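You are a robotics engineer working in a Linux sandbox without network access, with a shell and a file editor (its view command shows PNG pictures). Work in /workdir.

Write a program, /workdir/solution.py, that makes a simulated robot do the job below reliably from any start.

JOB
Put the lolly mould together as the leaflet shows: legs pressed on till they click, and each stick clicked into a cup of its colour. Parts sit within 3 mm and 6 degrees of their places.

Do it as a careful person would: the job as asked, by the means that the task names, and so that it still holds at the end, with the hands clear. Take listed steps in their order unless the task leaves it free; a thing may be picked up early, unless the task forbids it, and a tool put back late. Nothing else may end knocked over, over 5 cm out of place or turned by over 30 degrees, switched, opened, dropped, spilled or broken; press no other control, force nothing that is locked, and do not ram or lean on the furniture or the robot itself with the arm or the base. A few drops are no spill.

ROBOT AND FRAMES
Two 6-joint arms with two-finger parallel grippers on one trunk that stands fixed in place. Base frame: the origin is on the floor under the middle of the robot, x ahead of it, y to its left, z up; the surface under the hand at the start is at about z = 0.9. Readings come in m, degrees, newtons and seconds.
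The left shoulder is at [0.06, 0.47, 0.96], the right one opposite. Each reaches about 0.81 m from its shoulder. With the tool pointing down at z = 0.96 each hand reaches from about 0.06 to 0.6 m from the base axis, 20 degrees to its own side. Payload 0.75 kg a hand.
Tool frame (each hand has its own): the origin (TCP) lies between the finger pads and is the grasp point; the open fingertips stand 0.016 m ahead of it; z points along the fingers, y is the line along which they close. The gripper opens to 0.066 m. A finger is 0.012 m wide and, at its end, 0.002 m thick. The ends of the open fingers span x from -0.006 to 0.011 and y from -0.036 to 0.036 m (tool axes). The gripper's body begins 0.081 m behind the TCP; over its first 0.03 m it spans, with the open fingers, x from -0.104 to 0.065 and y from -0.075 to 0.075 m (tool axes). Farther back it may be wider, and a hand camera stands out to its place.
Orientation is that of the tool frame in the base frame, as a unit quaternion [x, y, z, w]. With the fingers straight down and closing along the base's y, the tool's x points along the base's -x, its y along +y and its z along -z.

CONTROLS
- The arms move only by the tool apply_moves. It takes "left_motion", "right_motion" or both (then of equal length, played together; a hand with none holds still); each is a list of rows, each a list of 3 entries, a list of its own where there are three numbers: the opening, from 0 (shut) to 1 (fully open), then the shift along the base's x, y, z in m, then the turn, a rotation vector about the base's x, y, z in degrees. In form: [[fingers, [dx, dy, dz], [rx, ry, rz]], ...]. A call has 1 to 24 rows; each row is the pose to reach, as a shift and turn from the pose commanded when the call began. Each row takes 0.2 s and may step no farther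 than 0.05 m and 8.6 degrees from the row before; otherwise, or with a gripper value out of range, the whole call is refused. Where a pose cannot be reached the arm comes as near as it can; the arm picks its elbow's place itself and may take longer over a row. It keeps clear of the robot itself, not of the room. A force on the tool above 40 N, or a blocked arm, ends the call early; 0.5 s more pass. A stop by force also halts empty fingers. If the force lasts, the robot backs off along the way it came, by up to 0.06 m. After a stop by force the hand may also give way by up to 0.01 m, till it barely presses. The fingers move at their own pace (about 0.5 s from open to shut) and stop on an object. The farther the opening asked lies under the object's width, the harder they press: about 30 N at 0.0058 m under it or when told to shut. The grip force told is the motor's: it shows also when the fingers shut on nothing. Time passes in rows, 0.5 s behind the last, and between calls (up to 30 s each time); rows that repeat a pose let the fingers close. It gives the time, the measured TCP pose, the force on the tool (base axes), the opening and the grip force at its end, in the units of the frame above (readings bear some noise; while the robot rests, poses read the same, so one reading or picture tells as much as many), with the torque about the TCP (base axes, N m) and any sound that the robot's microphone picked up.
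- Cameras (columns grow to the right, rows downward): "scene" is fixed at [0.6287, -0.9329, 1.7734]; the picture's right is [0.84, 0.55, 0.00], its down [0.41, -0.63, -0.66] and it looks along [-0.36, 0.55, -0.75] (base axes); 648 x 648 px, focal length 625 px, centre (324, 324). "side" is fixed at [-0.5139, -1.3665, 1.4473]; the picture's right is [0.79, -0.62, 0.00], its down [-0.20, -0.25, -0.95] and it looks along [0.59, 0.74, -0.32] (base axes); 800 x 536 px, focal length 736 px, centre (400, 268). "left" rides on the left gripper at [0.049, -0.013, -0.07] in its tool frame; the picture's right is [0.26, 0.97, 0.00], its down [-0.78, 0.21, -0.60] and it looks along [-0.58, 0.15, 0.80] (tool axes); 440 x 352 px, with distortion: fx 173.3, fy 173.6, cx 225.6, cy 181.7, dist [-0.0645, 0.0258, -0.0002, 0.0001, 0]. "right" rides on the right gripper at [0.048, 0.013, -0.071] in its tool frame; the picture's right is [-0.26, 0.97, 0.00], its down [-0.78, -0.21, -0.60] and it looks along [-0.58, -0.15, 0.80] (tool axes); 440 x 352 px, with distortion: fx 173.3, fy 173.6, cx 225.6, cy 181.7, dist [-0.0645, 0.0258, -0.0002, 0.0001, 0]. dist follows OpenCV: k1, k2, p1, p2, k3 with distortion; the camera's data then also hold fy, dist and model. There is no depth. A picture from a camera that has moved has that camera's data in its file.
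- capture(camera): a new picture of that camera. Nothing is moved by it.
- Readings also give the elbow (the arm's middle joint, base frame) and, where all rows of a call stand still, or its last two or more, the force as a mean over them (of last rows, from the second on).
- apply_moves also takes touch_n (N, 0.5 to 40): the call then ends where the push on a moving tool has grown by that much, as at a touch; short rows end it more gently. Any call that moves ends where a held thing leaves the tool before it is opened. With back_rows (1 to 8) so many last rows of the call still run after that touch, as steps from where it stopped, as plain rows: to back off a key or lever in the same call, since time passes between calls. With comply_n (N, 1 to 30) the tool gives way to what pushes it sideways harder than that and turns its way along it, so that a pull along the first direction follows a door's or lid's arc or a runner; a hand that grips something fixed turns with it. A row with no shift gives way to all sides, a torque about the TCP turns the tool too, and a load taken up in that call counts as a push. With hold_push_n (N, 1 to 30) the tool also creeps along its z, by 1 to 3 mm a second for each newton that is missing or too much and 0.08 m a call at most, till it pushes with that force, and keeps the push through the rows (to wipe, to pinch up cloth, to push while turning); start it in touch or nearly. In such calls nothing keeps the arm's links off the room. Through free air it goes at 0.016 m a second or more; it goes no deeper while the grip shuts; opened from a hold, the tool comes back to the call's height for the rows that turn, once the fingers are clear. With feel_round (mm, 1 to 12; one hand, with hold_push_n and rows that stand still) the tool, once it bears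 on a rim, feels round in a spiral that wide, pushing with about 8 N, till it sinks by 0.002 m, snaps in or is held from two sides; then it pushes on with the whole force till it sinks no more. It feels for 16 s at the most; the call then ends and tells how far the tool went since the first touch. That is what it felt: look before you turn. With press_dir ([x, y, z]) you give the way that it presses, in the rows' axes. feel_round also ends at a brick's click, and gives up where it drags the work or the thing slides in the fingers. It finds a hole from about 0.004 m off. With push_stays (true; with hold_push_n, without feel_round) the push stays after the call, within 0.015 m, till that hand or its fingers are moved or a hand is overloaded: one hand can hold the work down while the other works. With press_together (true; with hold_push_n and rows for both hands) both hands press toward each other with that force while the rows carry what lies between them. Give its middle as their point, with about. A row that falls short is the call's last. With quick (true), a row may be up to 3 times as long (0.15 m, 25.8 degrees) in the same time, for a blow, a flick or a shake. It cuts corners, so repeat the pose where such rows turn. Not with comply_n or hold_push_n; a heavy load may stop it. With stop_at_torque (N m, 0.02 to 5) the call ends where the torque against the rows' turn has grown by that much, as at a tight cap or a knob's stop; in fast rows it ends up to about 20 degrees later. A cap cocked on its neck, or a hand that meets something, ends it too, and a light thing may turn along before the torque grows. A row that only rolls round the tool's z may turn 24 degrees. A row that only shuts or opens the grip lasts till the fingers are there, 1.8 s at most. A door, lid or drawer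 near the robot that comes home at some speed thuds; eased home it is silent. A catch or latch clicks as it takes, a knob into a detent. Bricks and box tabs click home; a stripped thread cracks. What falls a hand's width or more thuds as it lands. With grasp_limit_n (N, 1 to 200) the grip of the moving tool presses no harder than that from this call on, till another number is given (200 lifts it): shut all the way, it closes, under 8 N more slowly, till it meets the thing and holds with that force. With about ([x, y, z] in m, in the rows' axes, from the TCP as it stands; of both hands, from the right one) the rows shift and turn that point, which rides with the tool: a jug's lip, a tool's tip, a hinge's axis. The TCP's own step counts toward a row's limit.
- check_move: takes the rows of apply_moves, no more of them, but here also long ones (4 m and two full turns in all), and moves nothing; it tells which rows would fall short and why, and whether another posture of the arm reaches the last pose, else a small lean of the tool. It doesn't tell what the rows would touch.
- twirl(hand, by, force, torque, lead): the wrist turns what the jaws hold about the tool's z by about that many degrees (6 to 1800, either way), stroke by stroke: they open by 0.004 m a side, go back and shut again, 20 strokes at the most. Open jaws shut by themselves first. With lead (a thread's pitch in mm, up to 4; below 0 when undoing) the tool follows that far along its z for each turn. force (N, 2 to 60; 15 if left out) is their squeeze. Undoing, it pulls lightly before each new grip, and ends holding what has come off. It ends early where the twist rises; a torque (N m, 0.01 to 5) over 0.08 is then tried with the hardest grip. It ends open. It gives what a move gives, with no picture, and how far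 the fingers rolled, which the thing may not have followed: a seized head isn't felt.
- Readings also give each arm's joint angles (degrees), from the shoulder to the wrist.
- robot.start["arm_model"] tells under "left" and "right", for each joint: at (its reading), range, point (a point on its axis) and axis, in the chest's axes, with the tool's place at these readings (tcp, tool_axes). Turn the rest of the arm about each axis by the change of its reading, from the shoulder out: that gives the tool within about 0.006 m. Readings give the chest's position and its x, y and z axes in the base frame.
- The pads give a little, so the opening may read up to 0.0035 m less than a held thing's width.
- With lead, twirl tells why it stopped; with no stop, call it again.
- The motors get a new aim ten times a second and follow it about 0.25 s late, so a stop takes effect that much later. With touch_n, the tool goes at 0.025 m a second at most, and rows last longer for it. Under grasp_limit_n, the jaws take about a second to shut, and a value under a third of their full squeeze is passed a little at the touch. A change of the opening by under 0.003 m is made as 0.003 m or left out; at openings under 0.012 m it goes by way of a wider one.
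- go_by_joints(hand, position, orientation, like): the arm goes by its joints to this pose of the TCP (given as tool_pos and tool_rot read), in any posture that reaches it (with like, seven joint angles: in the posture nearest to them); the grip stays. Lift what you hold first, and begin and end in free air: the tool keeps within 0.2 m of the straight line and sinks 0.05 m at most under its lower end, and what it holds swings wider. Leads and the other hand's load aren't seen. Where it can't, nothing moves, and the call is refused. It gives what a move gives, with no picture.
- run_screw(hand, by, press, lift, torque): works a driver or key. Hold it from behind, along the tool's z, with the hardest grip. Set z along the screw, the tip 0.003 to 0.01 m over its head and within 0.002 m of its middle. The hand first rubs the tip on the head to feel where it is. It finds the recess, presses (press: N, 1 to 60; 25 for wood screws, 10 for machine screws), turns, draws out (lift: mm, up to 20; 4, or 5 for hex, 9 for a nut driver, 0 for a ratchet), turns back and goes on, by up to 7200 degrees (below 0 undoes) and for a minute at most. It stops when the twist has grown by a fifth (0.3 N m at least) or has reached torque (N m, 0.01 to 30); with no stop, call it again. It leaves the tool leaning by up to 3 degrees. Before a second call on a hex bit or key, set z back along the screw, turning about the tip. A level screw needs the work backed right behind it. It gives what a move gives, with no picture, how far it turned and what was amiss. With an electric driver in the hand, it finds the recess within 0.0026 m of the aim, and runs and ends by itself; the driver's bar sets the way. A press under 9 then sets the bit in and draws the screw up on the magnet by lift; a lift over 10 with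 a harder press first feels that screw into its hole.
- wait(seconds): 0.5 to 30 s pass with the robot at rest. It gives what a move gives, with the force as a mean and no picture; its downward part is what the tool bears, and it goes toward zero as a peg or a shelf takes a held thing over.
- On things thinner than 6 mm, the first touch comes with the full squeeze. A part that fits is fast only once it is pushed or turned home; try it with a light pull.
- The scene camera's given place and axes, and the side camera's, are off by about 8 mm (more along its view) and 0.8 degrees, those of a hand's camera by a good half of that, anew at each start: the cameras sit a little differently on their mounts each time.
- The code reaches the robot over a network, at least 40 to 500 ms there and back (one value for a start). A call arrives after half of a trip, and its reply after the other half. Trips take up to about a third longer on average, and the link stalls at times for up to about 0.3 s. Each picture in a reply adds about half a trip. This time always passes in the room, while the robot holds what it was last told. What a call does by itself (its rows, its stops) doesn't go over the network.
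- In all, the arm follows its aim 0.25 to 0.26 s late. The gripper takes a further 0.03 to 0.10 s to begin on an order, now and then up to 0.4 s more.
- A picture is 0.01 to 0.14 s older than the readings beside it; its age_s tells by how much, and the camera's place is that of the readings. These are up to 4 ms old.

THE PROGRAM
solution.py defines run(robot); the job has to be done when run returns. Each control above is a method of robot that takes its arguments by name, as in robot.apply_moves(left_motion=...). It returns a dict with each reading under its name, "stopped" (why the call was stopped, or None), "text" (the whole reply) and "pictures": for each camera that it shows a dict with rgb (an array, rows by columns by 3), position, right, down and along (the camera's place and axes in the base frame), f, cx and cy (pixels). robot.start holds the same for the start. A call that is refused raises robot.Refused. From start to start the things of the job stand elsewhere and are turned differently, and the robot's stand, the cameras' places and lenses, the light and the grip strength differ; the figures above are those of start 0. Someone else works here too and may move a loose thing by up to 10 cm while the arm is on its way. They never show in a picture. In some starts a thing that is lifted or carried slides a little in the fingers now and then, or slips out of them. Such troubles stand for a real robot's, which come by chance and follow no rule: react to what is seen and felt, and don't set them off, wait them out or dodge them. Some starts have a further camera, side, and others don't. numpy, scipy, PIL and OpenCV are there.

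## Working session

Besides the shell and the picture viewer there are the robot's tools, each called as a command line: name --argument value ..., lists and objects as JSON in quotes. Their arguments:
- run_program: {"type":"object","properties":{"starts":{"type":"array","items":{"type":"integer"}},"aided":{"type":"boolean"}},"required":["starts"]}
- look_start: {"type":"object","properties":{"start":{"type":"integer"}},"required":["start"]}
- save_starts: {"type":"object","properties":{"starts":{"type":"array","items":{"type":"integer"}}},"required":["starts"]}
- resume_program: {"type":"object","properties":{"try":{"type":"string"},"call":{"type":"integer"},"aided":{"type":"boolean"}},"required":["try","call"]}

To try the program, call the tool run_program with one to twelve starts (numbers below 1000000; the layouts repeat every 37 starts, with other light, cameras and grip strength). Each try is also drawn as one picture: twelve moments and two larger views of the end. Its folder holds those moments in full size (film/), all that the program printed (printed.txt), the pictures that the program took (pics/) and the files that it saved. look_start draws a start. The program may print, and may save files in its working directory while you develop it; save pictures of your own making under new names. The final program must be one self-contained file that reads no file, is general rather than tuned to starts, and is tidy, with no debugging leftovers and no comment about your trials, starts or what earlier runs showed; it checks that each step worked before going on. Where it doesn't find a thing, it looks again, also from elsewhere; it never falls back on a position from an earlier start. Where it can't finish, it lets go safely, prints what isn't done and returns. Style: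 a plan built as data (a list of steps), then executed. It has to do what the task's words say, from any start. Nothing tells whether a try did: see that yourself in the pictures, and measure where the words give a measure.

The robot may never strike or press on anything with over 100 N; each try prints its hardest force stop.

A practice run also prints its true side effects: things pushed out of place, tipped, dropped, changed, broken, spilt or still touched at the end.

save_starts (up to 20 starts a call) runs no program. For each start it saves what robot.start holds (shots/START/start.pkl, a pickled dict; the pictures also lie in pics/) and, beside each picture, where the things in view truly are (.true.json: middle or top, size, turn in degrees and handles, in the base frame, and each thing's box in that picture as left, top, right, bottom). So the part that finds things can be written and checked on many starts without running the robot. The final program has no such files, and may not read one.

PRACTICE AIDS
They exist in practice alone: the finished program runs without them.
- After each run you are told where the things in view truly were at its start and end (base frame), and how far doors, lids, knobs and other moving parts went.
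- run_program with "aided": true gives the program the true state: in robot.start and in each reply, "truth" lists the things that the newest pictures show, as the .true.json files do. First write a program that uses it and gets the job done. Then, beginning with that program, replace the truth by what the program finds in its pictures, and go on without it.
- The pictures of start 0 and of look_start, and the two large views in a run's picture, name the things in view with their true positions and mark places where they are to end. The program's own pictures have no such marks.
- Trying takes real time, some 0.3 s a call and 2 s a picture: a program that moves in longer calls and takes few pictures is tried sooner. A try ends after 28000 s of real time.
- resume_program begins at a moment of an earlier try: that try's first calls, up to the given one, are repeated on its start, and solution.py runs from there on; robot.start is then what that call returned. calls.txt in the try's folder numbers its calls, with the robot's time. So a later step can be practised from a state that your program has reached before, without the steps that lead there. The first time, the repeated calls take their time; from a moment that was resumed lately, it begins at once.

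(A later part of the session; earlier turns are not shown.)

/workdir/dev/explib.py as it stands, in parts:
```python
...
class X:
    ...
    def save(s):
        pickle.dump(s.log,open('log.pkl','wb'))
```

```bash
cd /workdir; ls runs/003_start0 runs/003_start0/pics | head -50; head -100 runs/003_start0/printed.txt | cut -c1-260; head -20 runs/003_start0/calls.txt | cut -c1-200
```

```text
runs/003_start0:
calls.txt
film
film.png
log.pkl
pics
printed.txt
solution.py

runs/003_start0/pics:
000_left.json
000_left.png
000_right.json
000_right.png
000_scene.json
000_scene.png
000_side.json
000_side.png
002_left.json
002_left.png
006_right.json
006_right.png
009_left.json
009_left.png
013_left.json
013_left.png
017_left.json
017_left.png
020_left.json
020_left.png
024_left.json
024_left.png
029_left.json
029_left.png
032_left.json
032_left.png
035_right.json
035_right.png
039_right.json
039_right.png
043_right.json
043_right.png
049_right.json
049_right.png
052_right.json
052_right.png
054_right.json
054_right.png
time_s: 1.2
left_tool_pos: [0.2677, 0.1102, 1.1174]
left_tool_rot: [0.002, 1.0, 0.01, -0.006]
left_wrist_force: [-4.3, 8.9, -7.1]
left_ft_torque: [-0.04, -0.03, 0.0]
left_finger_gap: 0.0661
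left_gripper_force: 0.0
left_joint angles: [60.0, 14.1, 0.0, 60.3, 0.1, 106.9, 59.8]
left_elbow: [0.1259, 0.357, 1.2361]
right_tool_pos: [0.2755, -0.0859, 1.107]
right_tool_rot: [-0.004, 1.0, -0.011, -0.006]
right_wrist_force: [-4.1, -5.7, -4.6]
right_ft_torque: [0.08, -0.02, 0.03]
right_finger_gap: 0.0661
right_gripper_force: 0.1
right_joint angles: [60.7, 19.8, 0.0, 53.8, 0.1, 107.9, 60.2]
right_elbow: [0.1372, -0.3321, 1.222]
left joints allow a turn about the tool's z of: [230.0, -110.0]
chest position: [-0.0001, -0.0001, 0.9599]
chest axes: [[1.0, 0.0, 0.0], [0.0, 1.0, 0.0], [0.0, 0.0, 1.0]]
dict_keys(['stopped', 'text', 'time_s', 'left_tool_pos', 'left_tool_rot', 'left_wrist_force', 'left_ft_torque', 'left_finger_gap', 'left_gripper_force', 'left_joint angles', 'left_elbow', 'right_tool_pos', 'right_tool_rot', 'right_wrist_force', 'right_ft_torqu
taken
dict_keys(['stopped', 'text', 'taken', 'truth', 'pictures']) 2.9816324710845947
go right 0 err mm [0.1 1.9 1.7] deg [ 0.4584  0.2292 -0.2292] F [2.6, 5.6, 2.4] t 4.6 real 4.0
go right 1 err mm [0.  0.3 0.3] deg [ 0.3438 -0.1146  0.1146] F [1.1, 3.3, 0.4] t 6.1 real 1.5
go left 0 err mm [ 0.5 -3.7 -1.4] deg [0.2292 0.3438 0.1146] F [4.5, -8.0, 2.7] t 8.8 real 3.0
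go left 1 err mm [-0.1 -0.3 -0.7] deg [-0.2292  0.      0.    ] F [3.1, -6.9, 3.4] t 10.3 real 1.7
go left 0 err mm [-1.7  4.7  2.3] deg [ 0.0995 -0.4157  0.5645] F [-6.4, 6.6, -4.5] t 13.0 real 2.4
go left 1 err mm [ 0.8  0.3 -0.3] deg [-0.0731  0.1687  0.2457] F [-7.1, 6.6, -4.2] t 14.5 real 4.4
go left 0 err mm [ 0.9 -4.2 -0.9] deg [-0.1196  1.024  -1.0115] F [6.4, -4.9, 2.9] t 17.9 real 4.0
go left 1 err mm [0.1 0.2 0.4] deg [-0.0849 -0.1782 -0.4761] F [5.3, -5.4, 2.6] t 19.4 real 1.5
go left 0 err mm [-0.6  5.9 -0.4] deg [ 1.1459 -0.5729  0.1146] F [-4.0, 7.9, -4.4] t 22.6 real 3.0
go left 1 err mm [-1.   0.4 -1. ] deg [0.4584 0.     0.1146] F [-4.4, 8.4, -3.3] t 24.1 real 1.5
go left 0 err mm [ 2.6 -3.7  0.2] deg [-0.166   0.3028 -0.3784] F [4.5, -7.0, 0.7] t 26.9 real 2.7
go left 1 err mm [ 0.1 -0.3 -0.5] deg [-0.0199 -0.0359  0.1128] F [3.7, -7.0, 0.5] t 28.2 real 1.9
go left 0 err mm [-1.3  2.7 -6.1] deg [0.7104 0.1898 0.5907] F [-0.1, -0.1, -3.6] t 31.1 real 2.4
go left 0 err mm [ 0.6 -4.1 12.9] deg [-1.8333 -0.8021  0.2292] F [3.5, -3.7, 3.4] t 33.9 real 4.7
go left 1 err mm [-1.5  1.1  2. ] deg [-0.3438  0.     -0.2292] F [0.3, -0.8, 3.1] t 35.4 real 1.3
go right 0 err mm [-2.6 -2.1  0.2] deg [-0.0449 -0.1816 -0.3407] F [-6.3, -3.0, -2.6] t 41.3 real 2.3
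go right 1 err mm [-0.3  0.2 -0.6] deg [0.1286 0.0605 0.0987] F [-7.4, -3.4, -3.0] t 42.8 real 1.8
go right 0 err mm [ 3.1  0.  -5.5] deg [-0.647   1.2934 -0.0405] F [3.8, 3.9, 1.3] t 46.5 real 4.4
go right 1 err mm [ 0.4 -0.1 -0.2] deg [-0.0075 -0.4075  0.8354] F [6.3, 6.3, 2.2] t 48.1 real 3.9
go right 0 err mm [-0.5 -2.1 10. ] deg [ 0.7501 -0.7133 -0.4766] F [0.9, -1.3, 2.5] t 51.0 real 2.8
go right 1 err mm [-0.2 -0.1 -0.7] deg [ 0.1758 -0.1098 -0.2494] F [-0.6, 0.7, 2.1] t 52.4 real 2.4
go right 0 err mm [ -1.    1.9 -14.6] deg [-1.0127  1.4967  0.051 ] F [-0.7, 0.0, -3.2] t 55.0 real 2.8
go right 0 err mm [-0.2  3.1 13. ] deg [ 1.4239 -0.6332  0.2572] F [2.8, 4.5, 1.5] t 57.5 real 2.9
go right 0 err mm [-1.3 -1.7  3.9] deg [ 0.5422 -0.4808  0.2572] F [-1.0, 1.2, 3.1] t 59.3 real 4.2
go right 1 err mm [-0.1 -2.2 -3.3] deg [-0.798   0.4655  0.0015] F [-2.6, -3.6, -1.4] t 60.8 real 1.7
go right 0 err mm [-2.2  0.3 -5.7] deg [-0.622   0.6647  0.2266] F [-3.4, -1.4, -1.3] t 69.8 real 2.4
go right 1 err mm [ 0.6  0.1 -2.2] deg [-0.4711  0.0993 -0.0222] F [-1.8, 0.6, -1.1] t 71.2 real 3.9
0 1 [ 361.8 -220.5 1048.5] [ 39.5 -12.    0.  110.4   0.1  51.9  -0.2] [-3.8, -1.3, -3.0] 72.4 1.70
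0 1 [ 364.1 -220.9 1051. ] [ 39.2 -12.    0.  110.    0.2  51.9  -0.4] [-3.5, -2.1, -2.1] 73.7 1.76
0 1 [ 365.8 -220.8 1051. ] [ 39.  -11.7   0.  109.8   0.4  51.9  -0.7] [-4.3, -2.8, -2.5] 74.9 1.84
0 1 [ 368.2 -220.1 1051.8] [ 38.8 -11.4   0.  109.3   0.5  51.9  -1. ] [-4.9, -2.8, -2.1] 76.1 7.08
0 -1 [ 368.4 -220.  1051.8] [ 38.8 -11.4   0.  109.3   0.5  51.9  -1. ] [-2.5, -1.1, -1.0] 77.4 1.58
0 -1 [ 368.5 -220.2 1051.9] [ 38.8 -11.4   0.  109.3   0.4  51.9  -1. ] [2.5, 0.2, 0.6] 78.7 1.13
0 -1 [ 368.2 -219.9 1051.9] [ 38.9 -11.4   0.  109.3   0.3  51.9  -0.8] [3.4, 3.3, 1.2] 80.0 1.15
0 -1 [ 366.2 -219.  1051.5] [ 39.3 -11.5   0.  109.6   0.1  51.9  -0.4] [5.5, 3.5, 1.5] 81.2 2.65
0 -1 [ 364.5 -219.7 1050.6] [ 39.4 -11.8   0.  109.9   0.   51.9  -0.2] [6.1, 3.4, 2.0] 82.4 1.47
0 -1 [ 362.1 -219.  1051. ] [ 39.8 -12.1   0.  110.1  -0.2  51.9   0.2] [5.7, 2.9, 0.5] 83.7 1.15
0 -1 [ 360.8 -219.2 1051.4] [ 40.  -12.3   0.  110.3  -0.3  51.9   0.4] [5.2, 2.4, 0.5] 85.0 1.17
0 -1 [ 357.8 -219.2 1050.8] [ 40.4 -12.7   0.  110.8  -0.6  51.9   0.9] [6.1, 3.4, 2.1] 86.3 3.03
0 1 [ 357.7 -219.3 1050.7] [ 40.4 -12.7   0.  110.8  -0.6  51.9   0.9] [1.4, 3.1, 0.2] 87.5 1.05
0 1 [ 357.5 -219.  1050.8] [ 40.4 -12.7   0.  110.8  -0.5  51.9   0.9] [-1.9, -0.2, -0.8] 88.7 1.09
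0 1 [ 358.1 -219.6 1050.9] [ 40.2 -12.7   0.  110.8  -0.4  51.9   0.8] [-3.8, -1.6, -2.0] 89.9 1.03
0 1 [ 359.9 -220.4 1050.7] [ 39.8 -12.5   0.  110.6  -0.1  51.9   0.2] [-5.0, -2.9, -2.0] 91.2 1.19
1 1 [ 360.8 -219.8 1050.9] [ 39.8 -12.4   0.  110.4  -0.1  51.9   0.2] [-3.5, -4.5, -2.6] 92.5 3.63
1 1 [ 361.8 -219.2 1050.6] [ 39.8 -12.1   0.  110.2  -0.3  51.9   0.3] [-3.2, -4.2, -1.8] 93.7 1.85
1 1 [ 361.7 -216.9 1050.8] [ 40.2 -11.9   0.  109.9  -0.5  51.9   0.7] [-3.7, -4.6, -2.0] 94.9 1.78
1 1 [ 362.4 -214.1 1052. ] [ 40.5 -11.5   0.  109.4  -0.8  51.9   1.2] [-4.4, -4.5, -3.3] 96.2 1.58
1 -1 [ 362.4 -213.9 1052.2] [ 40.6 -11.5   0.  109.4  -0.8  51.9   1.2] [-0.9, -1.6, -0.8] 97.4 1.48
1 -1 [ 362.3 -213.7 1052.2] [ 40.5 -11.5   0.  109.4  -0.6  51.9   1.2] [0.4, 1.8, 1.3] 98.7 2.63
1 -1 [ 363.7 -215.4 1052.2] [ 40.1 -11.5   0.  109.4  -0.4  51.9   0.7] [2.1, 3.8, 0.7] 99.9 1.15
1 -1 [ 363.6 -216.9 1050.3] [ 39.9 -11.6   0.  109.7  -0.2  51.9   0.4] [3.2, 4.8, 1.9] 101.2 1.22
1 -1 [ 363.4 -218.9 1050.7] [ 39.6 -11.8   0.  109.9   0.   51.9   0. ] [4.2, 4.4, 1.6] 102.4 1.24
1 -1 [ 363.9 -221.  1050.8] [ 39.3 -12.    0.  110.1   0.2  51.9  -0.4] [4.2, 4.7, 1.8] 103.7 1.15
1 -1 [ 364.2 -222.5 1051.1] [ 39.  -12.2   0.  110.3   0.4  51.9  -0.7] [4.6, 4.8, 1.2] 104.9 2.99
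1 -1 [ 364.4 -225.3 1050.8] [ 38.5 -12.4   0.  110.5   0.7  51.9  -1.4] [4.2, 3.8, 0.5] 106.2 1.24
1 1 [ 364.3 -225.4 1050.7] [ 38.5 -12.5   0.  110.5   0.7  51.9  -1.4] [4.2, 2.7, 0.6] 107.4 1.03
1 1 [ 364.  -225.2 1050.7] [ 38.6 -12.5   0.  110.6   0.5  51.9  -1.3] [0.3, -1.1, -0.3] 108.7 1.62
1 1 [ 363.3 -224.1 1050.9] [ 38.9 -12.5   0.  110.5   0.3  51.9  -0.8] [-0.8, -2.5, -2.2] 110.0 1.33
1 1 [ 362.3 -222.9 1051.4] [ 39.2 -12.5   0.  110.5   0.2  51.9  -0.5] [-3.9, -3.9, -3.1] 111.2 2.88
2 1 [ 363.  -222.4 1053.2] [ 39.2 -12.5   0.  110.2   0.2  52.1  -0.5] [-2.9, -4.5, -3.2] 112.4 1.08
2 1 [ 362.7 -222.6 1053.9] [ 39.2 -12.5   0.  110.    0.1  52.5  -0.4] [-2.6, -3.6, -3.4] 113.6 1.55
2 1 [ 363.  -222.  1056.1] [ 39.2 -12.5   0.  109.5   0.1  52.8  -0.4] [-2.9, -3.9, -3.0] 114.8 1.89
2 1 [ 362.9 -222.2 1057.5] [ 39.2 -12.5   0.  109.2   0.1  53.2  -0.4] [-2.3, -2.6, -3.0] 116.0 1.43
2 -1 [ 363.1 -222.1 1057.7] [ 39.2 -12.5   0.  109.2   0.1  53.2  -0.4] [-0.3, -1.7, -0.7] 117.2 2.77
2 -1 [ 363.9 -221.4 1058.7] [ 39.3 -12.5   0.  109.2   0.1  52.8  -0.4] [0.5, -1.0, 0.8] 118.4 1.16
2 -1 [ 364.4 -220.6 1058.3] [ 39.3 -12.5   0.  109.3   0.1  52.4  -0.3] [1.4, 0.1, 2.0] 119.6 1.36
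2 -1 [ 364.  -220.4 1057.2] [ 39.3 -12.4   0.  109.6   0.1  52.2  -0.3] [2.1, -0.5, 3.0] 120.9 1.17
2 -1 [ 364.  -220.6 1054.6] [ 39.3 -12.4   0.  110.    0.1  51.6  -0.3] [1.0, 0.5, 2.5] 122.2 1.45
2 -1 [ 363.8 -220.8 1052.4] [ 39.3 -12.4   0.  110.4   0.1  51.2  -0.3] [1.2, 0.5, 2.4] 123.4 3.39
2 -1 [ 363.7 -220.8 1050.3] [ 39.3 -12.4   0.  110.8   0.1  50.8  -0.3] [0.8, -0.5, 2.6] 124.6 1.43
2 -1 [ 363.7 -220.6 1049.3] [ 39.4 -12.3   0.  111.    0.1  50.6  -0.3] [2.0, -0.9, 2.7] 125.8 1.31
2 1 [ 363.6 -220.9 1048.4] [ 39.4 -12.3   0.  111.1   0.1  50.6  -0.3] [-1.8, -1.7, -0.5] 127.0 1.12
2 1 [ 362.6 -221.5 1047.6] [ 39.4 -12.3   0.  111.1   0.1  50.9  -0.3] [-2.4, -1.7, -2.0] 128.3 1.33
2 1 [ 362.1 -221.8 1047.6] [ 39.4 -12.3   0.  111.    0.1  51.2  -0.3] [-3.0, -2.1, -2.9] 129.6 1.43
2 1 [ 362.4 -221.6 1049.7] [ 39.4 -12.3   0.  110.6   0.1  51.7  -0.3] [-1.9, -2.9, -3.8] 130.7 3.13
right hand would fall short: row 1 (row 1: the arm is stretched; short by 0.313 m and 0.0 degrees; no clear posture reaches the last pose from here)
1 1.2 s apply_moves
2 1.8 s capture
3 4.6 s apply_moves
4 6.1 s apply_moves
5 6.6 s capture
6 8.8 s apply_moves
7 10.3 s apply_moves
8 10.9 s capture
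9 13.0 s apply_moves
10 14.5 s apply_moves
11 15.0 s capture
12 17.9 s apply_moves
13 19.4 s apply_moves
14 20.0 s capture
15 22.6 s apply_moves
16 24.1 s apply_moves
17 24.7 s capture
18 26.9 s apply_moves
19 28.2 s apply_moves
20 28.9 s capture
```

```bash
cd /workdir; cat > dev/mont.py <<'EOF'
import sys
from PIL import Image
def mont(files,out,cols=2,scale=2):
    ims=[Image.open(f).convert('RGB') for f in files]
    w,h=int(ims[0].width*scale),int(ims[0].height*scale)
    W=Image.new('RGB',(w*cols,h*((len(ims)+cols-1)//cols)))
    for i,im in enumerate(ims): W.paste(im.resize((w,h),Image.LANCZOS),((i%cols)*w,(i//cols)*h))
    W.save(out)
if __name__=='__main__':
    mont(sys.argv[4:],sys.argv[1],int(sys.argv[2]),float(sys.argv[3]))
EOF
P=runs/003_start0/pics; python3 dev/mont.py v/a.png 2 2 $P/009_left.png $P/013_left.png $P/024_left.png $P/032_left.png; python3 dev/mont.py v/b.png 2 2 $P/035_right.png $P/043_right.png $P/049_right.png $P/054_right.png
```

```text
(no output)
```

View /workdir/v/a.png

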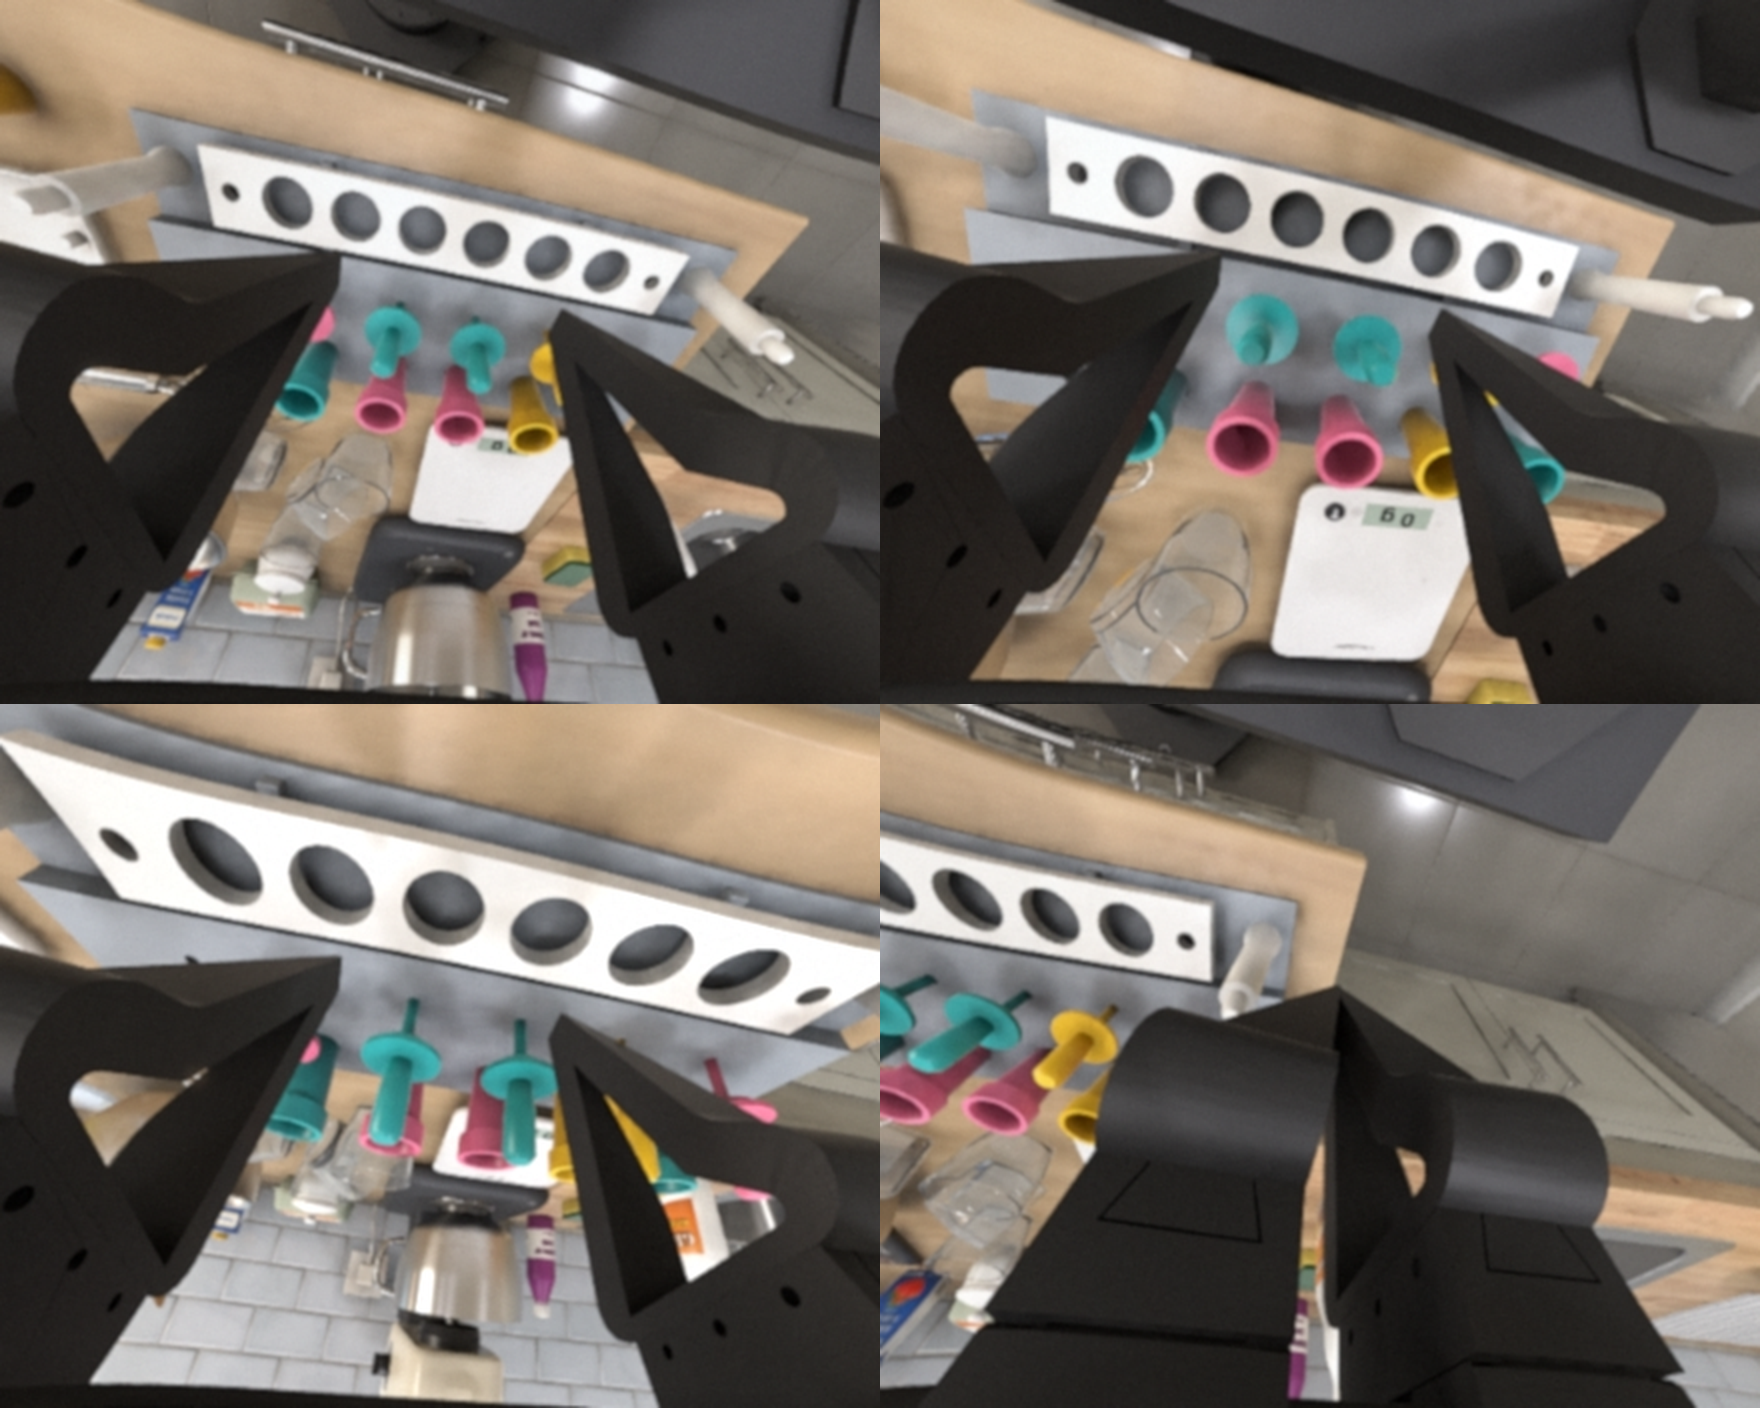

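View /workdir/v/b.png

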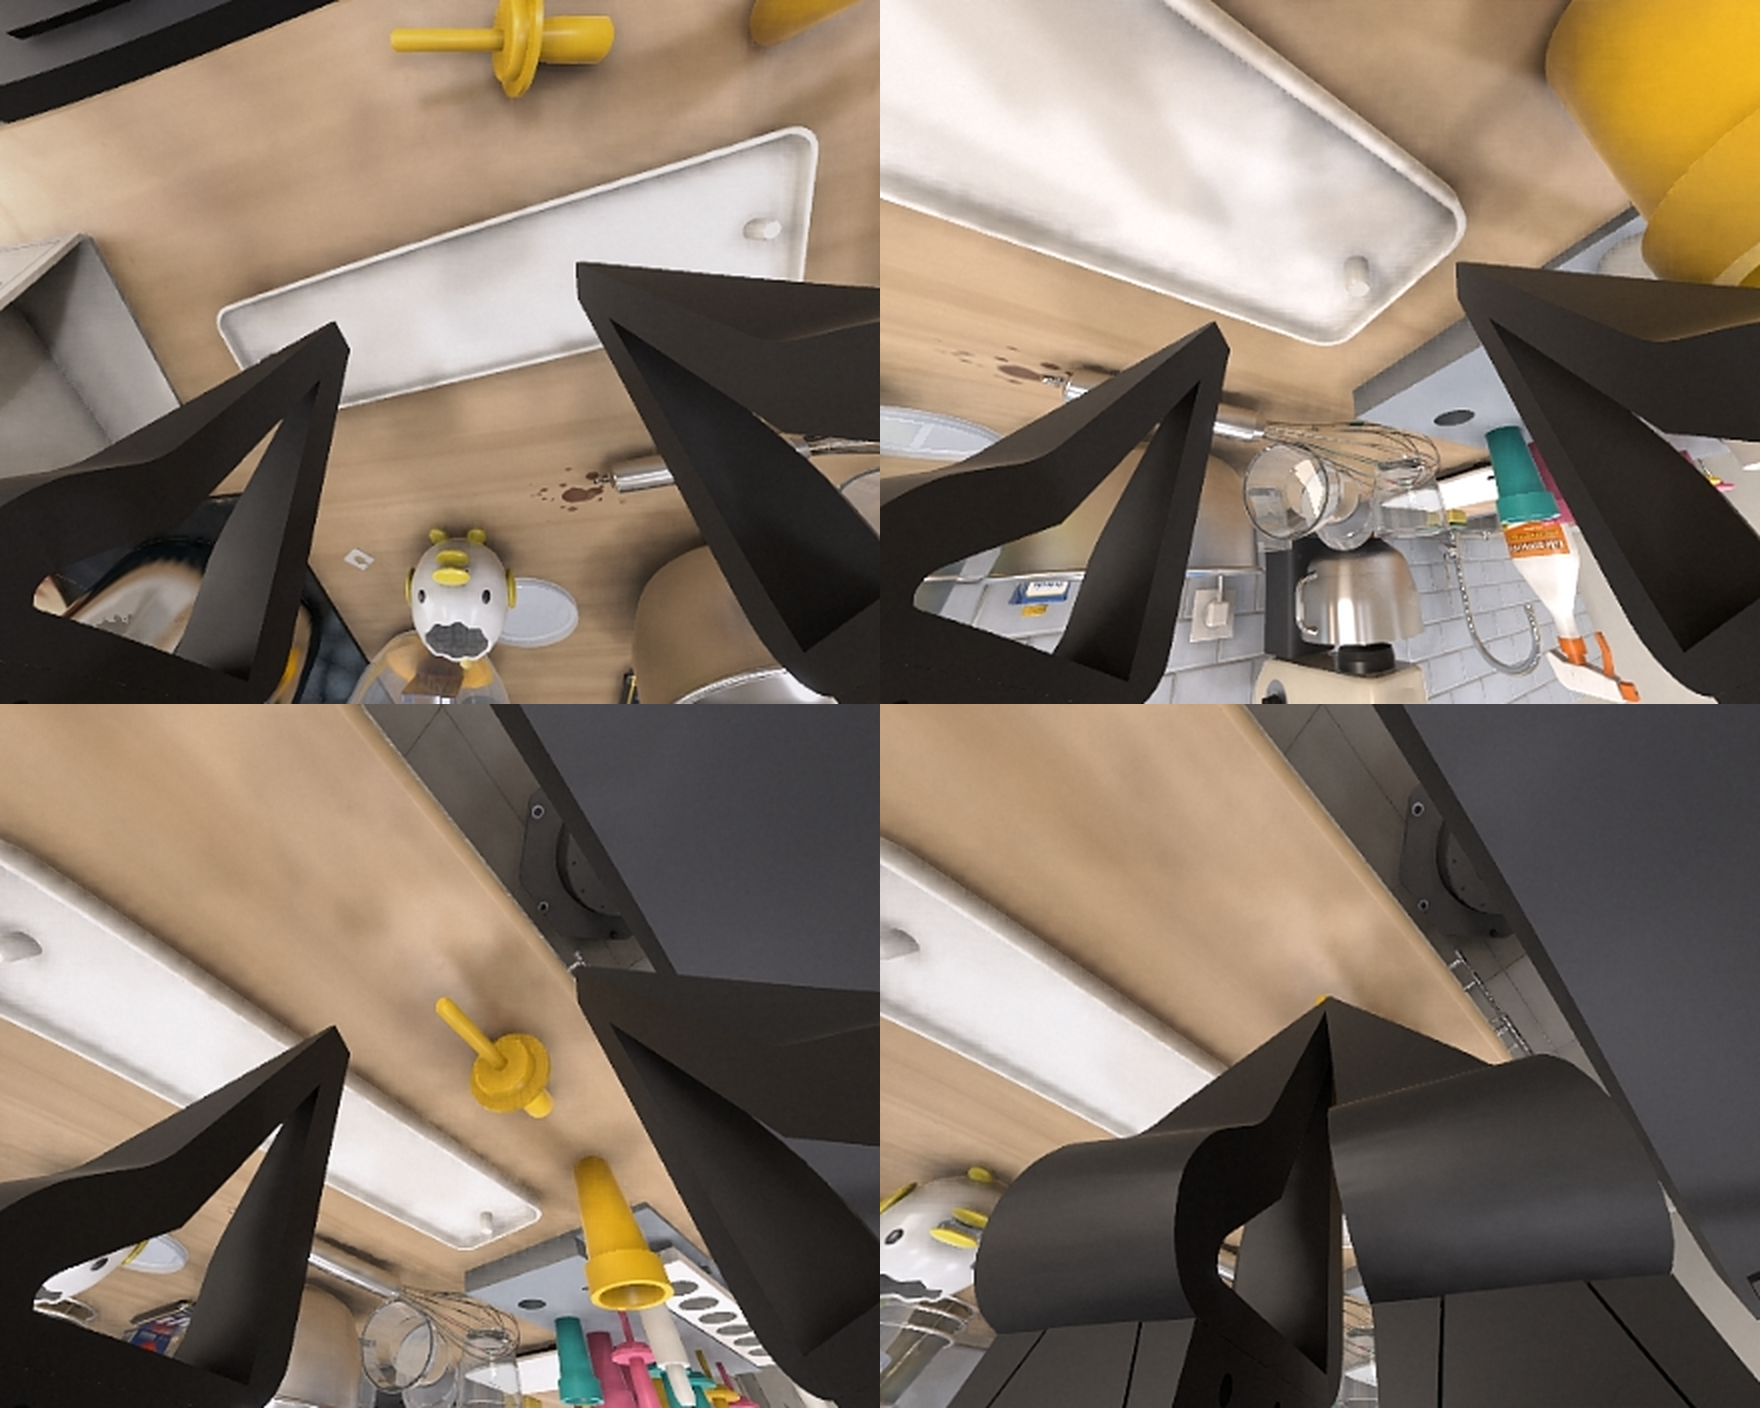

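```bash
cd /workdir; cat > dev/geo.py <<'EOF'
import numpy as np, pickle
from scipy.spatial.transform import Rotation as Rot
from scipy.optimize import least_squares
np.set_printoptions(precision=4, suppress=True, linewidth=200)
def camR(p): 
    R=np.array([p['right'],p['down'],p['along']],float).T
    u,_,v=np.linalg.svd(R); return u@v
def projc(p,Pc):
    x=Pc[...,0]/Pc[...,2]; y=Pc[...,1]/Pc[...,2]
    if 'dist' in p:
        k1,k2,p1,p2,k3=p['dist']; r2=x*x+y*y; g=1+k1*r2+k2*r2*r2+k3*r2**3
        x,y=x*g+2*p1*x*y+p2*(r2+2*x*x), y*g+p1*(r2+2*y*y)+2*p2*x*y
    return np.stack([p['f']*x+p['cx'],p.get('fy',p['f'])*y+p['cy']],-1)
def proj(p,P,R=None,t=None):
    if R is None: R=camR(p); t=np.array(p['position'])
    return projc(p,(np.asarray(P)-t)@R)
def corners(t):
    s=np.array(t['size'])/2
    c=np.array([[i,j,k] for i in(-1,1) for j in(-1,1) for k in(-1,1)])*s
    return Rot.from_euler('z',t['yaw'],degrees=True).apply(c)+t['centre']
def truecam(p,truth,verbose=False):
    R0=camR(p); t0=np.array(p['position']); H,W=p['rgb'].shape[:2]
    th=[t for t in truth if t['tilt']<1 and 'box' in t]
    def res(x):
        R=Rot.from_rotvec(x[:3]).as_matrix()@R0; t=t0+x[3:]
        out=[]
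        for o in th:
            C=corners(o); z=((C-t0)@R0)
            if (z[:,2]<0.02).any() or (np.hypot(z[:,0],z[:,1])/z[:,2]>1.7).any(): continue
            uv=proj(p,C,R,t); b=np.r_[uv.min(0),uv.max(0)]; B=np.array(o['box'],float)
            ok=(B>0)&(B<[W-1,H-1,W-1,H-1])
            out+=list((b-B)[ok])
        return np.r_[out,x[:3]*3,x[3:]*20]
    s=least_squares(res,np.zeros(6),loss='soft_l1',x_scale=[1,1,1,.2,.2,.2])
    r=res(s.x)[:-6]
    if verbose: print(np.round(r,1))
    return Rot.from_rotvec(s.x[:3]).as_matrix()@R0,t0+s.x[3:],s.x,(np.sqrt(np.mean(r**2)) if len(r) else 0),len(r)
EOF
cd dev; python3 -c "
from geo import *
L=pickle.load(open('../runs/003_start0/log.pkl','rb'))
for e in L:
    if e['tag'].startswith('cap'):
        c=e['tag'].split()[1]; p=e['pictures'][c]
        if e['tag']=='cap left a': print(e['truth'][0], len(e['truth']))
        R,t,x,rms,n=truecam(p,e['truth'],e['tag']=='cap left a')
        st=e['state']; Rt=Rot.from_quat(st[c+'_tool_rot']).as_matrix(); pt=np.array(st[c+'_tool_pos'])
        print(e['tag'],'rot',np.degrees(x[:3]).round(2),'t',(x[3:]*1000).round(1),'rms %.2f'%rms,n,'cam in tool',Rt.T@(p['position']-pt), st[c+'_joint angles'])
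"
```

```text
cap left  rot [0. 0. 0.] t [0. 0. 0.] rms 0.00 0 cam in tool [ 0.0493 -0.0124 -0.0708] [60.0, 14.1, 0.0, 60.3, 0.1, 106.9, 59.8]
cap right a rot [0. 0. 0.] t [0. 0. 0.] rms 0.00 0 cam in tool [ 0.0475  0.0128 -0.0724] [46.3, -10.2, 0.0, 93.7, 0.2, 96.3, 46.1]
{'name': 'mould stand', 'centre': [0.38, -0.247, 0.908], 'size': [0.33, 0.085, 0.017], 'yaw': 93.0, 'tilt': 0, 'foot_top_z': [0.9, 0.917]} 16
[]
cap left a rot [0. 0. 0.] t [0. 0. 0.] rms 0.00 0 cam in tool [ 0.0497 -0.0124 -0.0708] [54.5, 0.5, 0.0, 85.7, 0.2, 93.6, 54.6]
cap left b rot [0. 0. 0.] t [0. 0. 0.] rms 0.00 0 cam in tool [ 0.0499 -0.0124 -0.0705] [40.9, 18.1, 0.0, 67.9, 14.0, 108.9, 43.8]
cap left c rot [0. 0. 0.] t [0. 0. 0.] rms 0.00 0 cam in tool [ 0.0496 -0.0128 -0.0708] [36.3, -7.5, 0.0, 99.8, -0.2, 72.6, 0.8]
cap left d rot [0. 0. 0.] t [0. 0. 0.] rms 0.00 0 cam in tool [ 0.0494 -0.0127 -0.0706] [57.2, 16.3, 0.0, 72.2, -0.2, 91.8, 57.3]
cap left e rot [0. 0. 0.] t [0. 0. 0.] rms 0.00 0 cam in tool [ 0.0493 -0.0129 -0.0706] [61.7, -1.2, 0.0, 107.5, -19.4, 65.3, 68.7]
cap left f rot [0. 0. 0.] t [0. 0. 0.] rms 0.00 0 cam in tool [ 0.0495 -0.0127 -0.0702] [19.8, -30.2, 0.0, 117.8, 0.3, 92.3, 19.6]
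cap left shut rot [0. 0. 0.] t [0. 0. 0.] rms 0.00 0 cam in tool [ 0.0495 -0.0126 -0.0702] [19.8, -30.1, 0.0, 117.9, 0.3, 92.3, 19.6]
cap right b rot [0. 0. 0.] t [0. 0. 0.] rms 0.00 0 cam in tool [ 0.0478  0.0128 -0.0727] [32.0, 11.0, 0.0, 83.0, 8.1, 98.9, 32.2]
cap right c rot [0. 0. 0.] t [0. 0. 0.] rms 0.00 0 cam in tool [ 0.0471  0.0123 -0.0722] [48.2, 5.3, 0.0, 91.6, 0.7, 63.0, -2.8]
cap right d rot [0. 0. 0.] t [0. 0. 0.] rms 0.00 0 cam in tool [ 0.0474  0.0123 -0.0719] [48.3, 8.2, 0.0, 101.6, 0.7, 50.0, -1.8]
cap right e rot [0. 0. 0.] t [0. 0. 0.] rms 0.00 0 cam in tool [ 0.048   0.0123 -0.0722] [47.7, -11.6, 0.0, 118.9, -0.2, 73.5, -12.3]
cap right half rot [0. 0. 0.] t [0. 0. 0.] rms 0.00 0 cam in tool [ 0.048   0.0122 -0.0722] [47.7, -11.6, 0.0, 118.9, -0.3, 73.5, -12.3]
cap right shut rot [0. 0. 0.] t [0. 0. 0.] rms 0.00 0 cam in tool [ 0.0475  0.0124 -0.0724] [47.7, -11.5, 0.0, 118.9, -0.1, 73.3, -12.3]
```

```bash
cd /workdir/dev; python3 -c "
from geo import *
import json
for s in range(0,37,2):
    d=pickle.load(open(f'../shots/{s}/start.pkl','rb'))
    o=str(s)
    for c in ['left','right','scene']:
        p=d['pictures'][c]
        tr=json.load(open(f'../shots/{s}/pics/000_{c}.true.json'))['things']
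        R,t,x,rms,n=truecam(p,tr)
        o+=f' | {c[0]} {np.degrees(x[:3]).round(1)} {(x[3:]*1000).round(0)} {rms:.2f} {n}'
    print(o)
"
```

```text
0 | l [-0.2  2.8 -0.3] [17. -5. 24.] 8.79 48 | r [-1.8  8.1  0.9] [39.  7. 32.] 12.42 22 | s [-4.  10.9  1.9] [219.  14.  44.] 5.13 60
2 | l [0. 0. 0.] [0. 0. 0.] 0.00 0 | r [-2.6  6.1 -1.3] [ 8. 29. 36.] 2.09 12 | s [-3.7  8.9 -1.9] [ 64.  55. 122.] 3.00 60
4 | l [-3.  15.5 -2.4] [64. 16. 47.] 8.91 44 | r [-2.2 16.5  2.8] [67.  6. 24.] 9.07 15 | s [-2.9  5.8  1.5] [141.  -2.   9.] 4.79 64
6 | l [-6.2 20.4  2. ] [79.  5. 61.] 6.42 44 | r [-1.5 15.4  6.3] [ 78. -29.  65.] 11.74 19 | s [-4.5  2.3  1.6] [134.  21. 120.] 4.96 60
8 | l [-1.1  4.2 -2.4] [19.  5. 32.] 6.85 44 | r [ 0.3 11.3  5.7] [ 52. -28.  51.] 15.17 12 | s [  5.4 -12.7  -2.4] [-128.  -60.  169.] 7.81 60
10 | l [-0.5  8.  -3.2] [36. 15. 40.] 7.33 48 | r [2.8 5.  1.7] [ 16. -23.  35.] 11.51 15 | s [-6.6 -0.   2. ] [ 56.  83. 138.] 5.25 56
12 | l [0. 0. 0.] [0. 0. 0.] 0.00 0 | r [-1.8 37.3  6.3] [208. -20. 116.] 12.31 11 | s [-16.7   7.4  -6.5] [ 36. 429. 573.] 7.05 64
14 | l [0. 0. 0.] [0. 0. 0.] 0.00 0 | r [-0.3 16.8  5. ] [ 72. -19.  87.] 13.10 20 | s [-2.8  2.4  1.5] [ 77. -29. 105.] 3.97 60
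16 | l [0. 0. 0.] [0. 0. 0.] 0.00 0 | r [-3.5 27.4  4.1] [162.  13.  92.] 14.11 19 | s [-5.1  7.5  1.4] [211.  55.  79.] 4.79 60
18 | l [-4.3  7.9 -0.3] [25. 10. 27.] 7.00 44 | r [-1.  13.   1.9] [ 59. -11.  39.] 12.67 18 | s [-4.5  5.8  1.5] [154.  21.  62.] 5.05 60
20 | l [ 0.6  3.1 -0.3] [19.  3. 17.] 9.20 44 | r [1.7 7.2 5.5] [19.  9. 20.] 4.10 16 | s [-3.7  6.9  1.7] [168.  18.   1.] 4.70 60
22 | l [-1.8  4.9 -2.5] [ 9.  5. 11.] 11.03 52 | r [-5.4  3.6  1.9] [24. 19. 28.] 16.21 19 | s [-5.3  3.8  1.8] [135.  66.  75.] 5.46 64
24 | l [0. 0. 0.] [0. 0. 0.] 0.00 0 | r [-0.9 22.9  0.9] [ 91. -10. 112.] 12.22 28 | s [-4.5  7.2  2.1] [172.  24.  45.] 5.18 60
26 | l [-4.8 17.6 -2.8] [75. 34. 52.] 8.79 48 | r [-4.9  5.4 -3.4] [28. 21.  9.] 8.62 15 | s [-2.   6.1  3.4] [153. -22.  41.] 4.29 60
28 | l [-6.1 15.2 -2.2] [65. 33. 46.] 9.60 44 | r [ 4.8 18.7  5. ] [ 77. -34.  55.] 13.14 15 | s [-5.1  5.8  2.6] [168.  39.  77.] 4.50 60
30 | l [ 0.5  8.2 -1. ] [25.  9. 27.] 7.83 51 | r [ 6.7 18.9  4.1] [ 78. -35.  41.] 10.65 20 | s [-4.   4.7  1.3] [137.  23.  42.] 5.33 60
32 | l [17.9 21.3  4.4] [ 24.   8. 468.] 0.35 4 | r [ 1.9 26.2  2.8] [109.  -4. 114.] 14.40 18 | s [-4.   5.9  1. ] [145.   8.  34.] 4.54 60
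34 | l [-0.1  3.8  1. ] [27.  1. 22.] 6.79 44 | r [1.4 4.4 2.9] [17. -6. 17.] 5.91 12 | s [  7.6 -12.7  -1.1] [-203. -110.  137.] 6.82 64
36 | l [-5.5  8.4  1.6] [13.  8. 23.] 9.66 44 | r [ 2.6  7.1 -0.6] [ 40. -23.  21.] 18.40 23 | s [-3.7  6.7 -2.2] [49. 59. 71.] 3.95 60
```

```bash
cd /workdir; python3 -c "
from PIL import Image
P='runs/003_start0/pics/'
items=[(P+'035_right.png',(185,0,325,70)),(P+'049_right.png',(205,135,345,205)),(P+'049_right.png',(240,220,380,310)),(P+'043_right.png',(170,90,310,180)),(P+'013_left.png',(320,110,440,190)),(P+'024_left.png',(165,140,305,240)),(P+'009_left.png',(0,60,140,130)),(P+'035_right.png',(320,55,440,135))]
W=Image.new('RGB',(1680,1500))
y=0
for i in range(0,8,2):
    h=0
    for j in range(2):
        f,b=items[i+j]; im=Image.open(f).crop(b); s=4.5; im=im.resize((int(im.width*s),int(im.height*s)),Image.BICUBIC); W.paste(im,(j*640,y)); h=max(h,im.height)
    y+=h
W.crop((0,0,1280,y)).save('v/a.png')
"
cd dev; python3 -c "
from geo import *
for s in range(0,12):
    d=pickle.load(open(f'../shots/{s}/start.pkl','rb'))
    o=str(s)
    for c in ['left','right']:
        p=d['pictures'][c]
        Rt=Rot.from_quat(d[c+'_tool_rot']).as_matrix(); pt=np.array(d[c+'_tool_pos'])
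        o+=f' | {(Rt.T@(p[\"position\"]-pt)*1000).round(1)} {Rot.from_matrix(Rt.T@camR(p)).as_euler(\"ZXY\",degrees=True).round(1)} {p[\"cx\"]} {p[\"dist\"][0]} {d[c+\"_finger_gap\"]}'
    print(o)
"
```

```text
0 | [ 49.6 -12.4 -70.4] [ 75.1 -36.7  -0. ] 225.6 -0.0645 0.0661 | [ 47.5  12.9 -72.4] [104.8 -36.7   0. ] 225.6 -0.0645 0.0661
1 | [ 48.4 -12.4 -71.6] [ 75.3 -36.7   0. ] 225.6 -0.0645 0.066 | [ 47.5  12.3 -72.1] [104.9 -36.7   0. ] 225.6 -0.0645 0.066
2 | [ 47.7 -12.5 -71.5] [ 75.3 -36.5   0.1] 225.6 -0.0645 0.066 | [ 48.   12.1 -72.4] [104.8 -36.5  -0. ] 225.6 -0.0645 0.066
3 | [ 47.9 -13.  -71. ] [ 75.3 -36.6   0.1] 225.6 -0.0645 0.066 | [ 48.6  12.8 -72. ] [104.9 -36.5   0.1] 225.6 -0.0645 0.066
4 | [ 47.8 -13.2 -71.4] [ 75.2 -36.7   0.1] 225.6 -0.0645 0.0661 | [ 48.5  13.  -72.3] [105.  -36.6   0.1] 225.6 -0.0645 0.0661
5 | [ 47.8 -12.2 -71.6] [ 75.  -36.6  -0. ] 225.6 -0.0645 0.066 | [ 47.8  12.2 -72.3] [104.9 -36.6   0.1] 225.6 -0.0645 0.066
6 | [ 48.6 -13.2 -71.2] [ 75.2 -36.6   0. ] 225.6 -0.0645 0.066 | [ 47.8  13.2 -72.1] [104.9 -36.6  -0. ] 225.6 -0.0645 0.066
7 | [ 48.6 -12.7 -71.5] [ 75.2 -36.7   0. ] 225.6 -0.0645 0.0659 | [ 47.8  13.1 -72.3] [104.9 -36.7   0. ] 225.6 -0.0645 0.0659
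8 | [ 48.6 -12.9 -71.4] [ 75.  -36.6  -0. ] 225.6 -0.0645 0.066 | [ 47.6  12.9 -72. ] [104.8 -36.5   0.1] 225.6 -0.0645 0.066
9 | [ 48.  -13.1 -71.3] [ 75.  -36.6  -0. ] 225.6 -0.0645 0.0661 | [ 48.2  12.7 -71.8] [104.7 -36.6  -0. ] 225.6 -0.0645 0.0661
10 | [ 48.  -13.5 -71.5] [ 75.1 -36.6  -0.1] 225.6 -0.0645 0.066 | [ 48.4  12.9 -72.2] [104.8 -36.8  -0.1] 225.6 -0.0645 0.066
11 | [ 44.  -11.9 -66.2] [ 75.1 -36.6  -0. ] 225.6 -0.0645 0.066 | [ 48.3  12.6 -72.1] [104.8 -36.5  -0. ] 225.6 -0.0645 0.066
```

View /workdir/v/a.png

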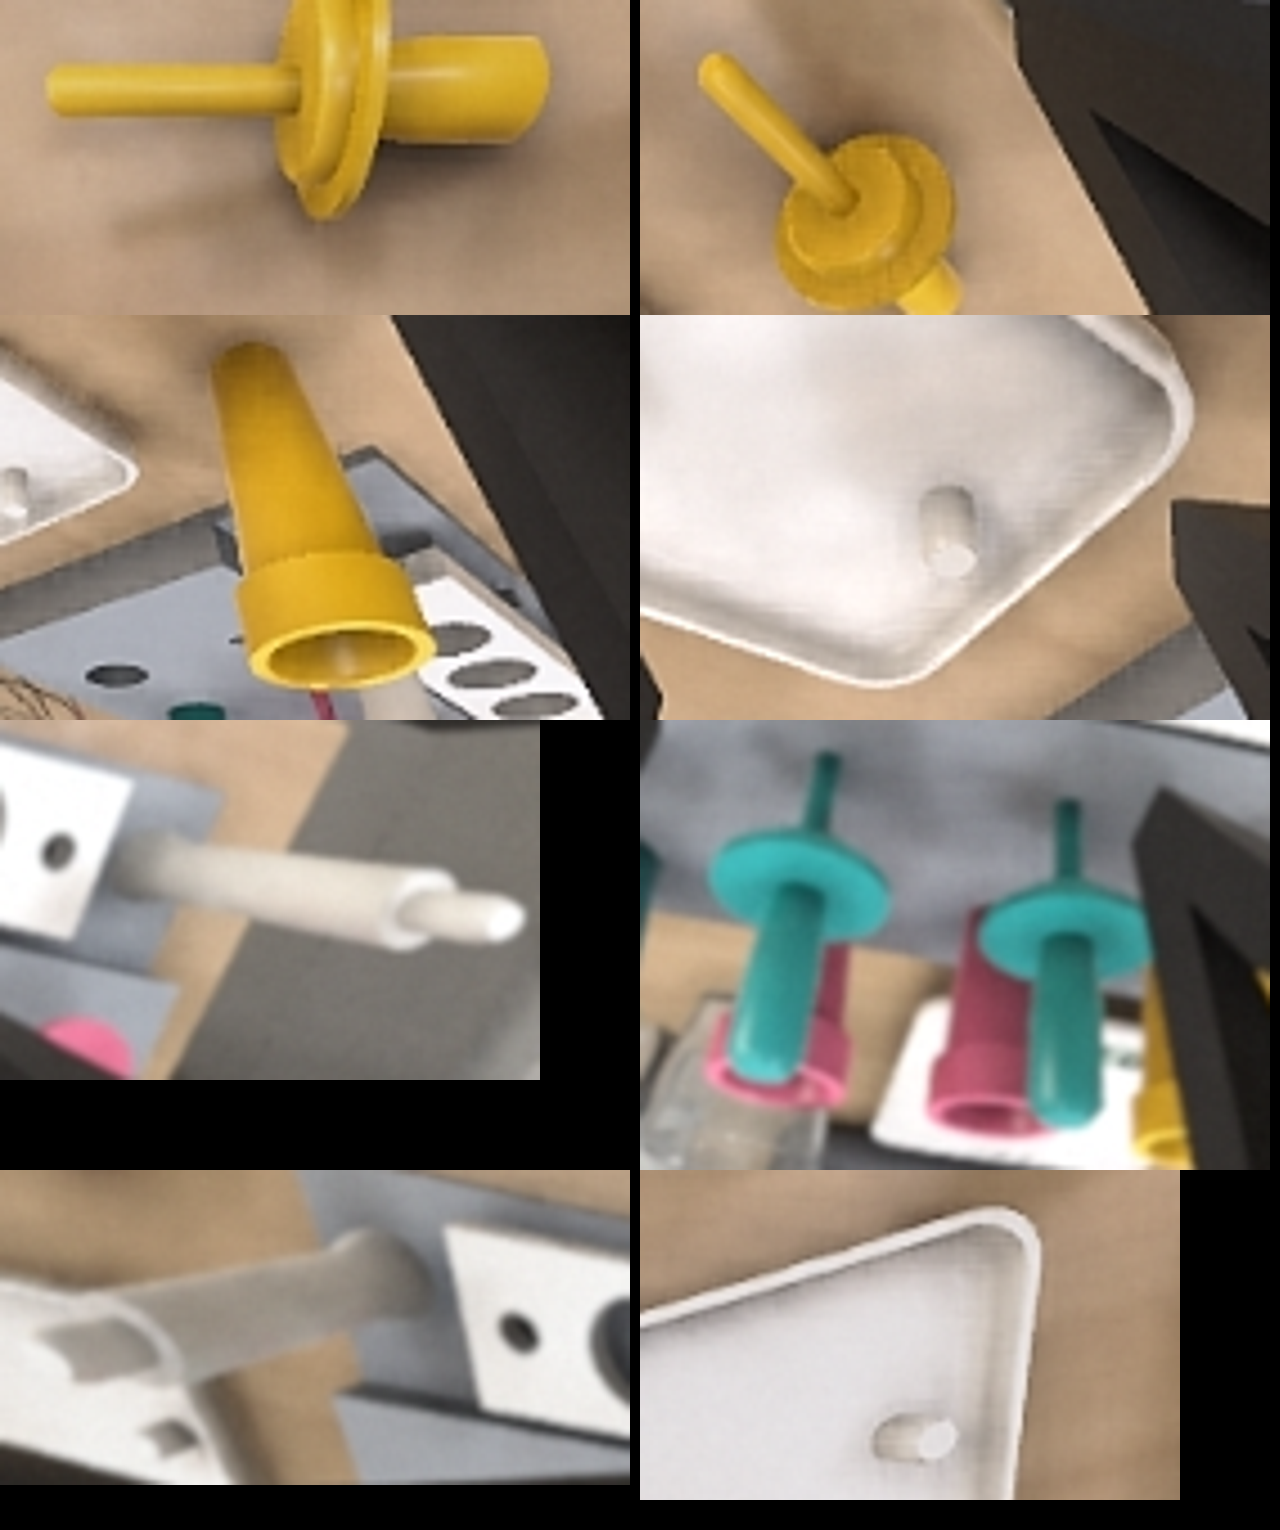

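```bash
cd /workdir; cat > dev/grid.py <<'EOF'
import cv2, numpy as np
def grid(im,box,s,gamma=1.0,step=20):
    x0,y0,x1,y1=box
    c=im[y0:y1,x0:x1].astype(np.float32)/255
    c=cv2.resize((c**gamma*255).astype(np.uint8),None,fx=s,fy=s,interpolation=cv2.INTER_CUBIC)
    for x in range(-(-x0//step)*step,x1,step):
        for y in range(-(-y0//step)*step,y1,step):
            cv2.drawMarker(c,(int((x-x0+.5)*s),int((y-y0+.5)*s)),(0,255,0),cv2.MARKER_CROSS,5,1)
        cv2.putText(c,str(x),(int((x-x0+.5)*s)-12,12),0,0.4,(0,0,255),1)
    for y in range(-(-y0//step)*step,y1,step): cv2.putText(c,str(y),(0,int((y-y0+.5)*s)+4),0,0.4,(0,0,255),1)
    return c
EOF
cd dev; python3 -c "
from grid import *
P='../runs/003_start0/pics/'
cv2.imwrite('../v/a.png',np.vstack([grid(cv2.imread(P+f),(0,115,440,352),3,0.45) for f in ['049_right.png','052_right.png','054_right.png']]))
import pickle
L=pickle.load(open('../runs/003_start0/log.pkl','rb'))
for e in L:
    if e['tag'] in('cap right e','cap right half','cap right shut','cap left shut'): print(e['state']['right_finger_gap'],e['state']['left_finger_gap'])
"
```

```text
0.0661 0.0
0.0661 0.0
0.033 0.0
0.0 0.0
```

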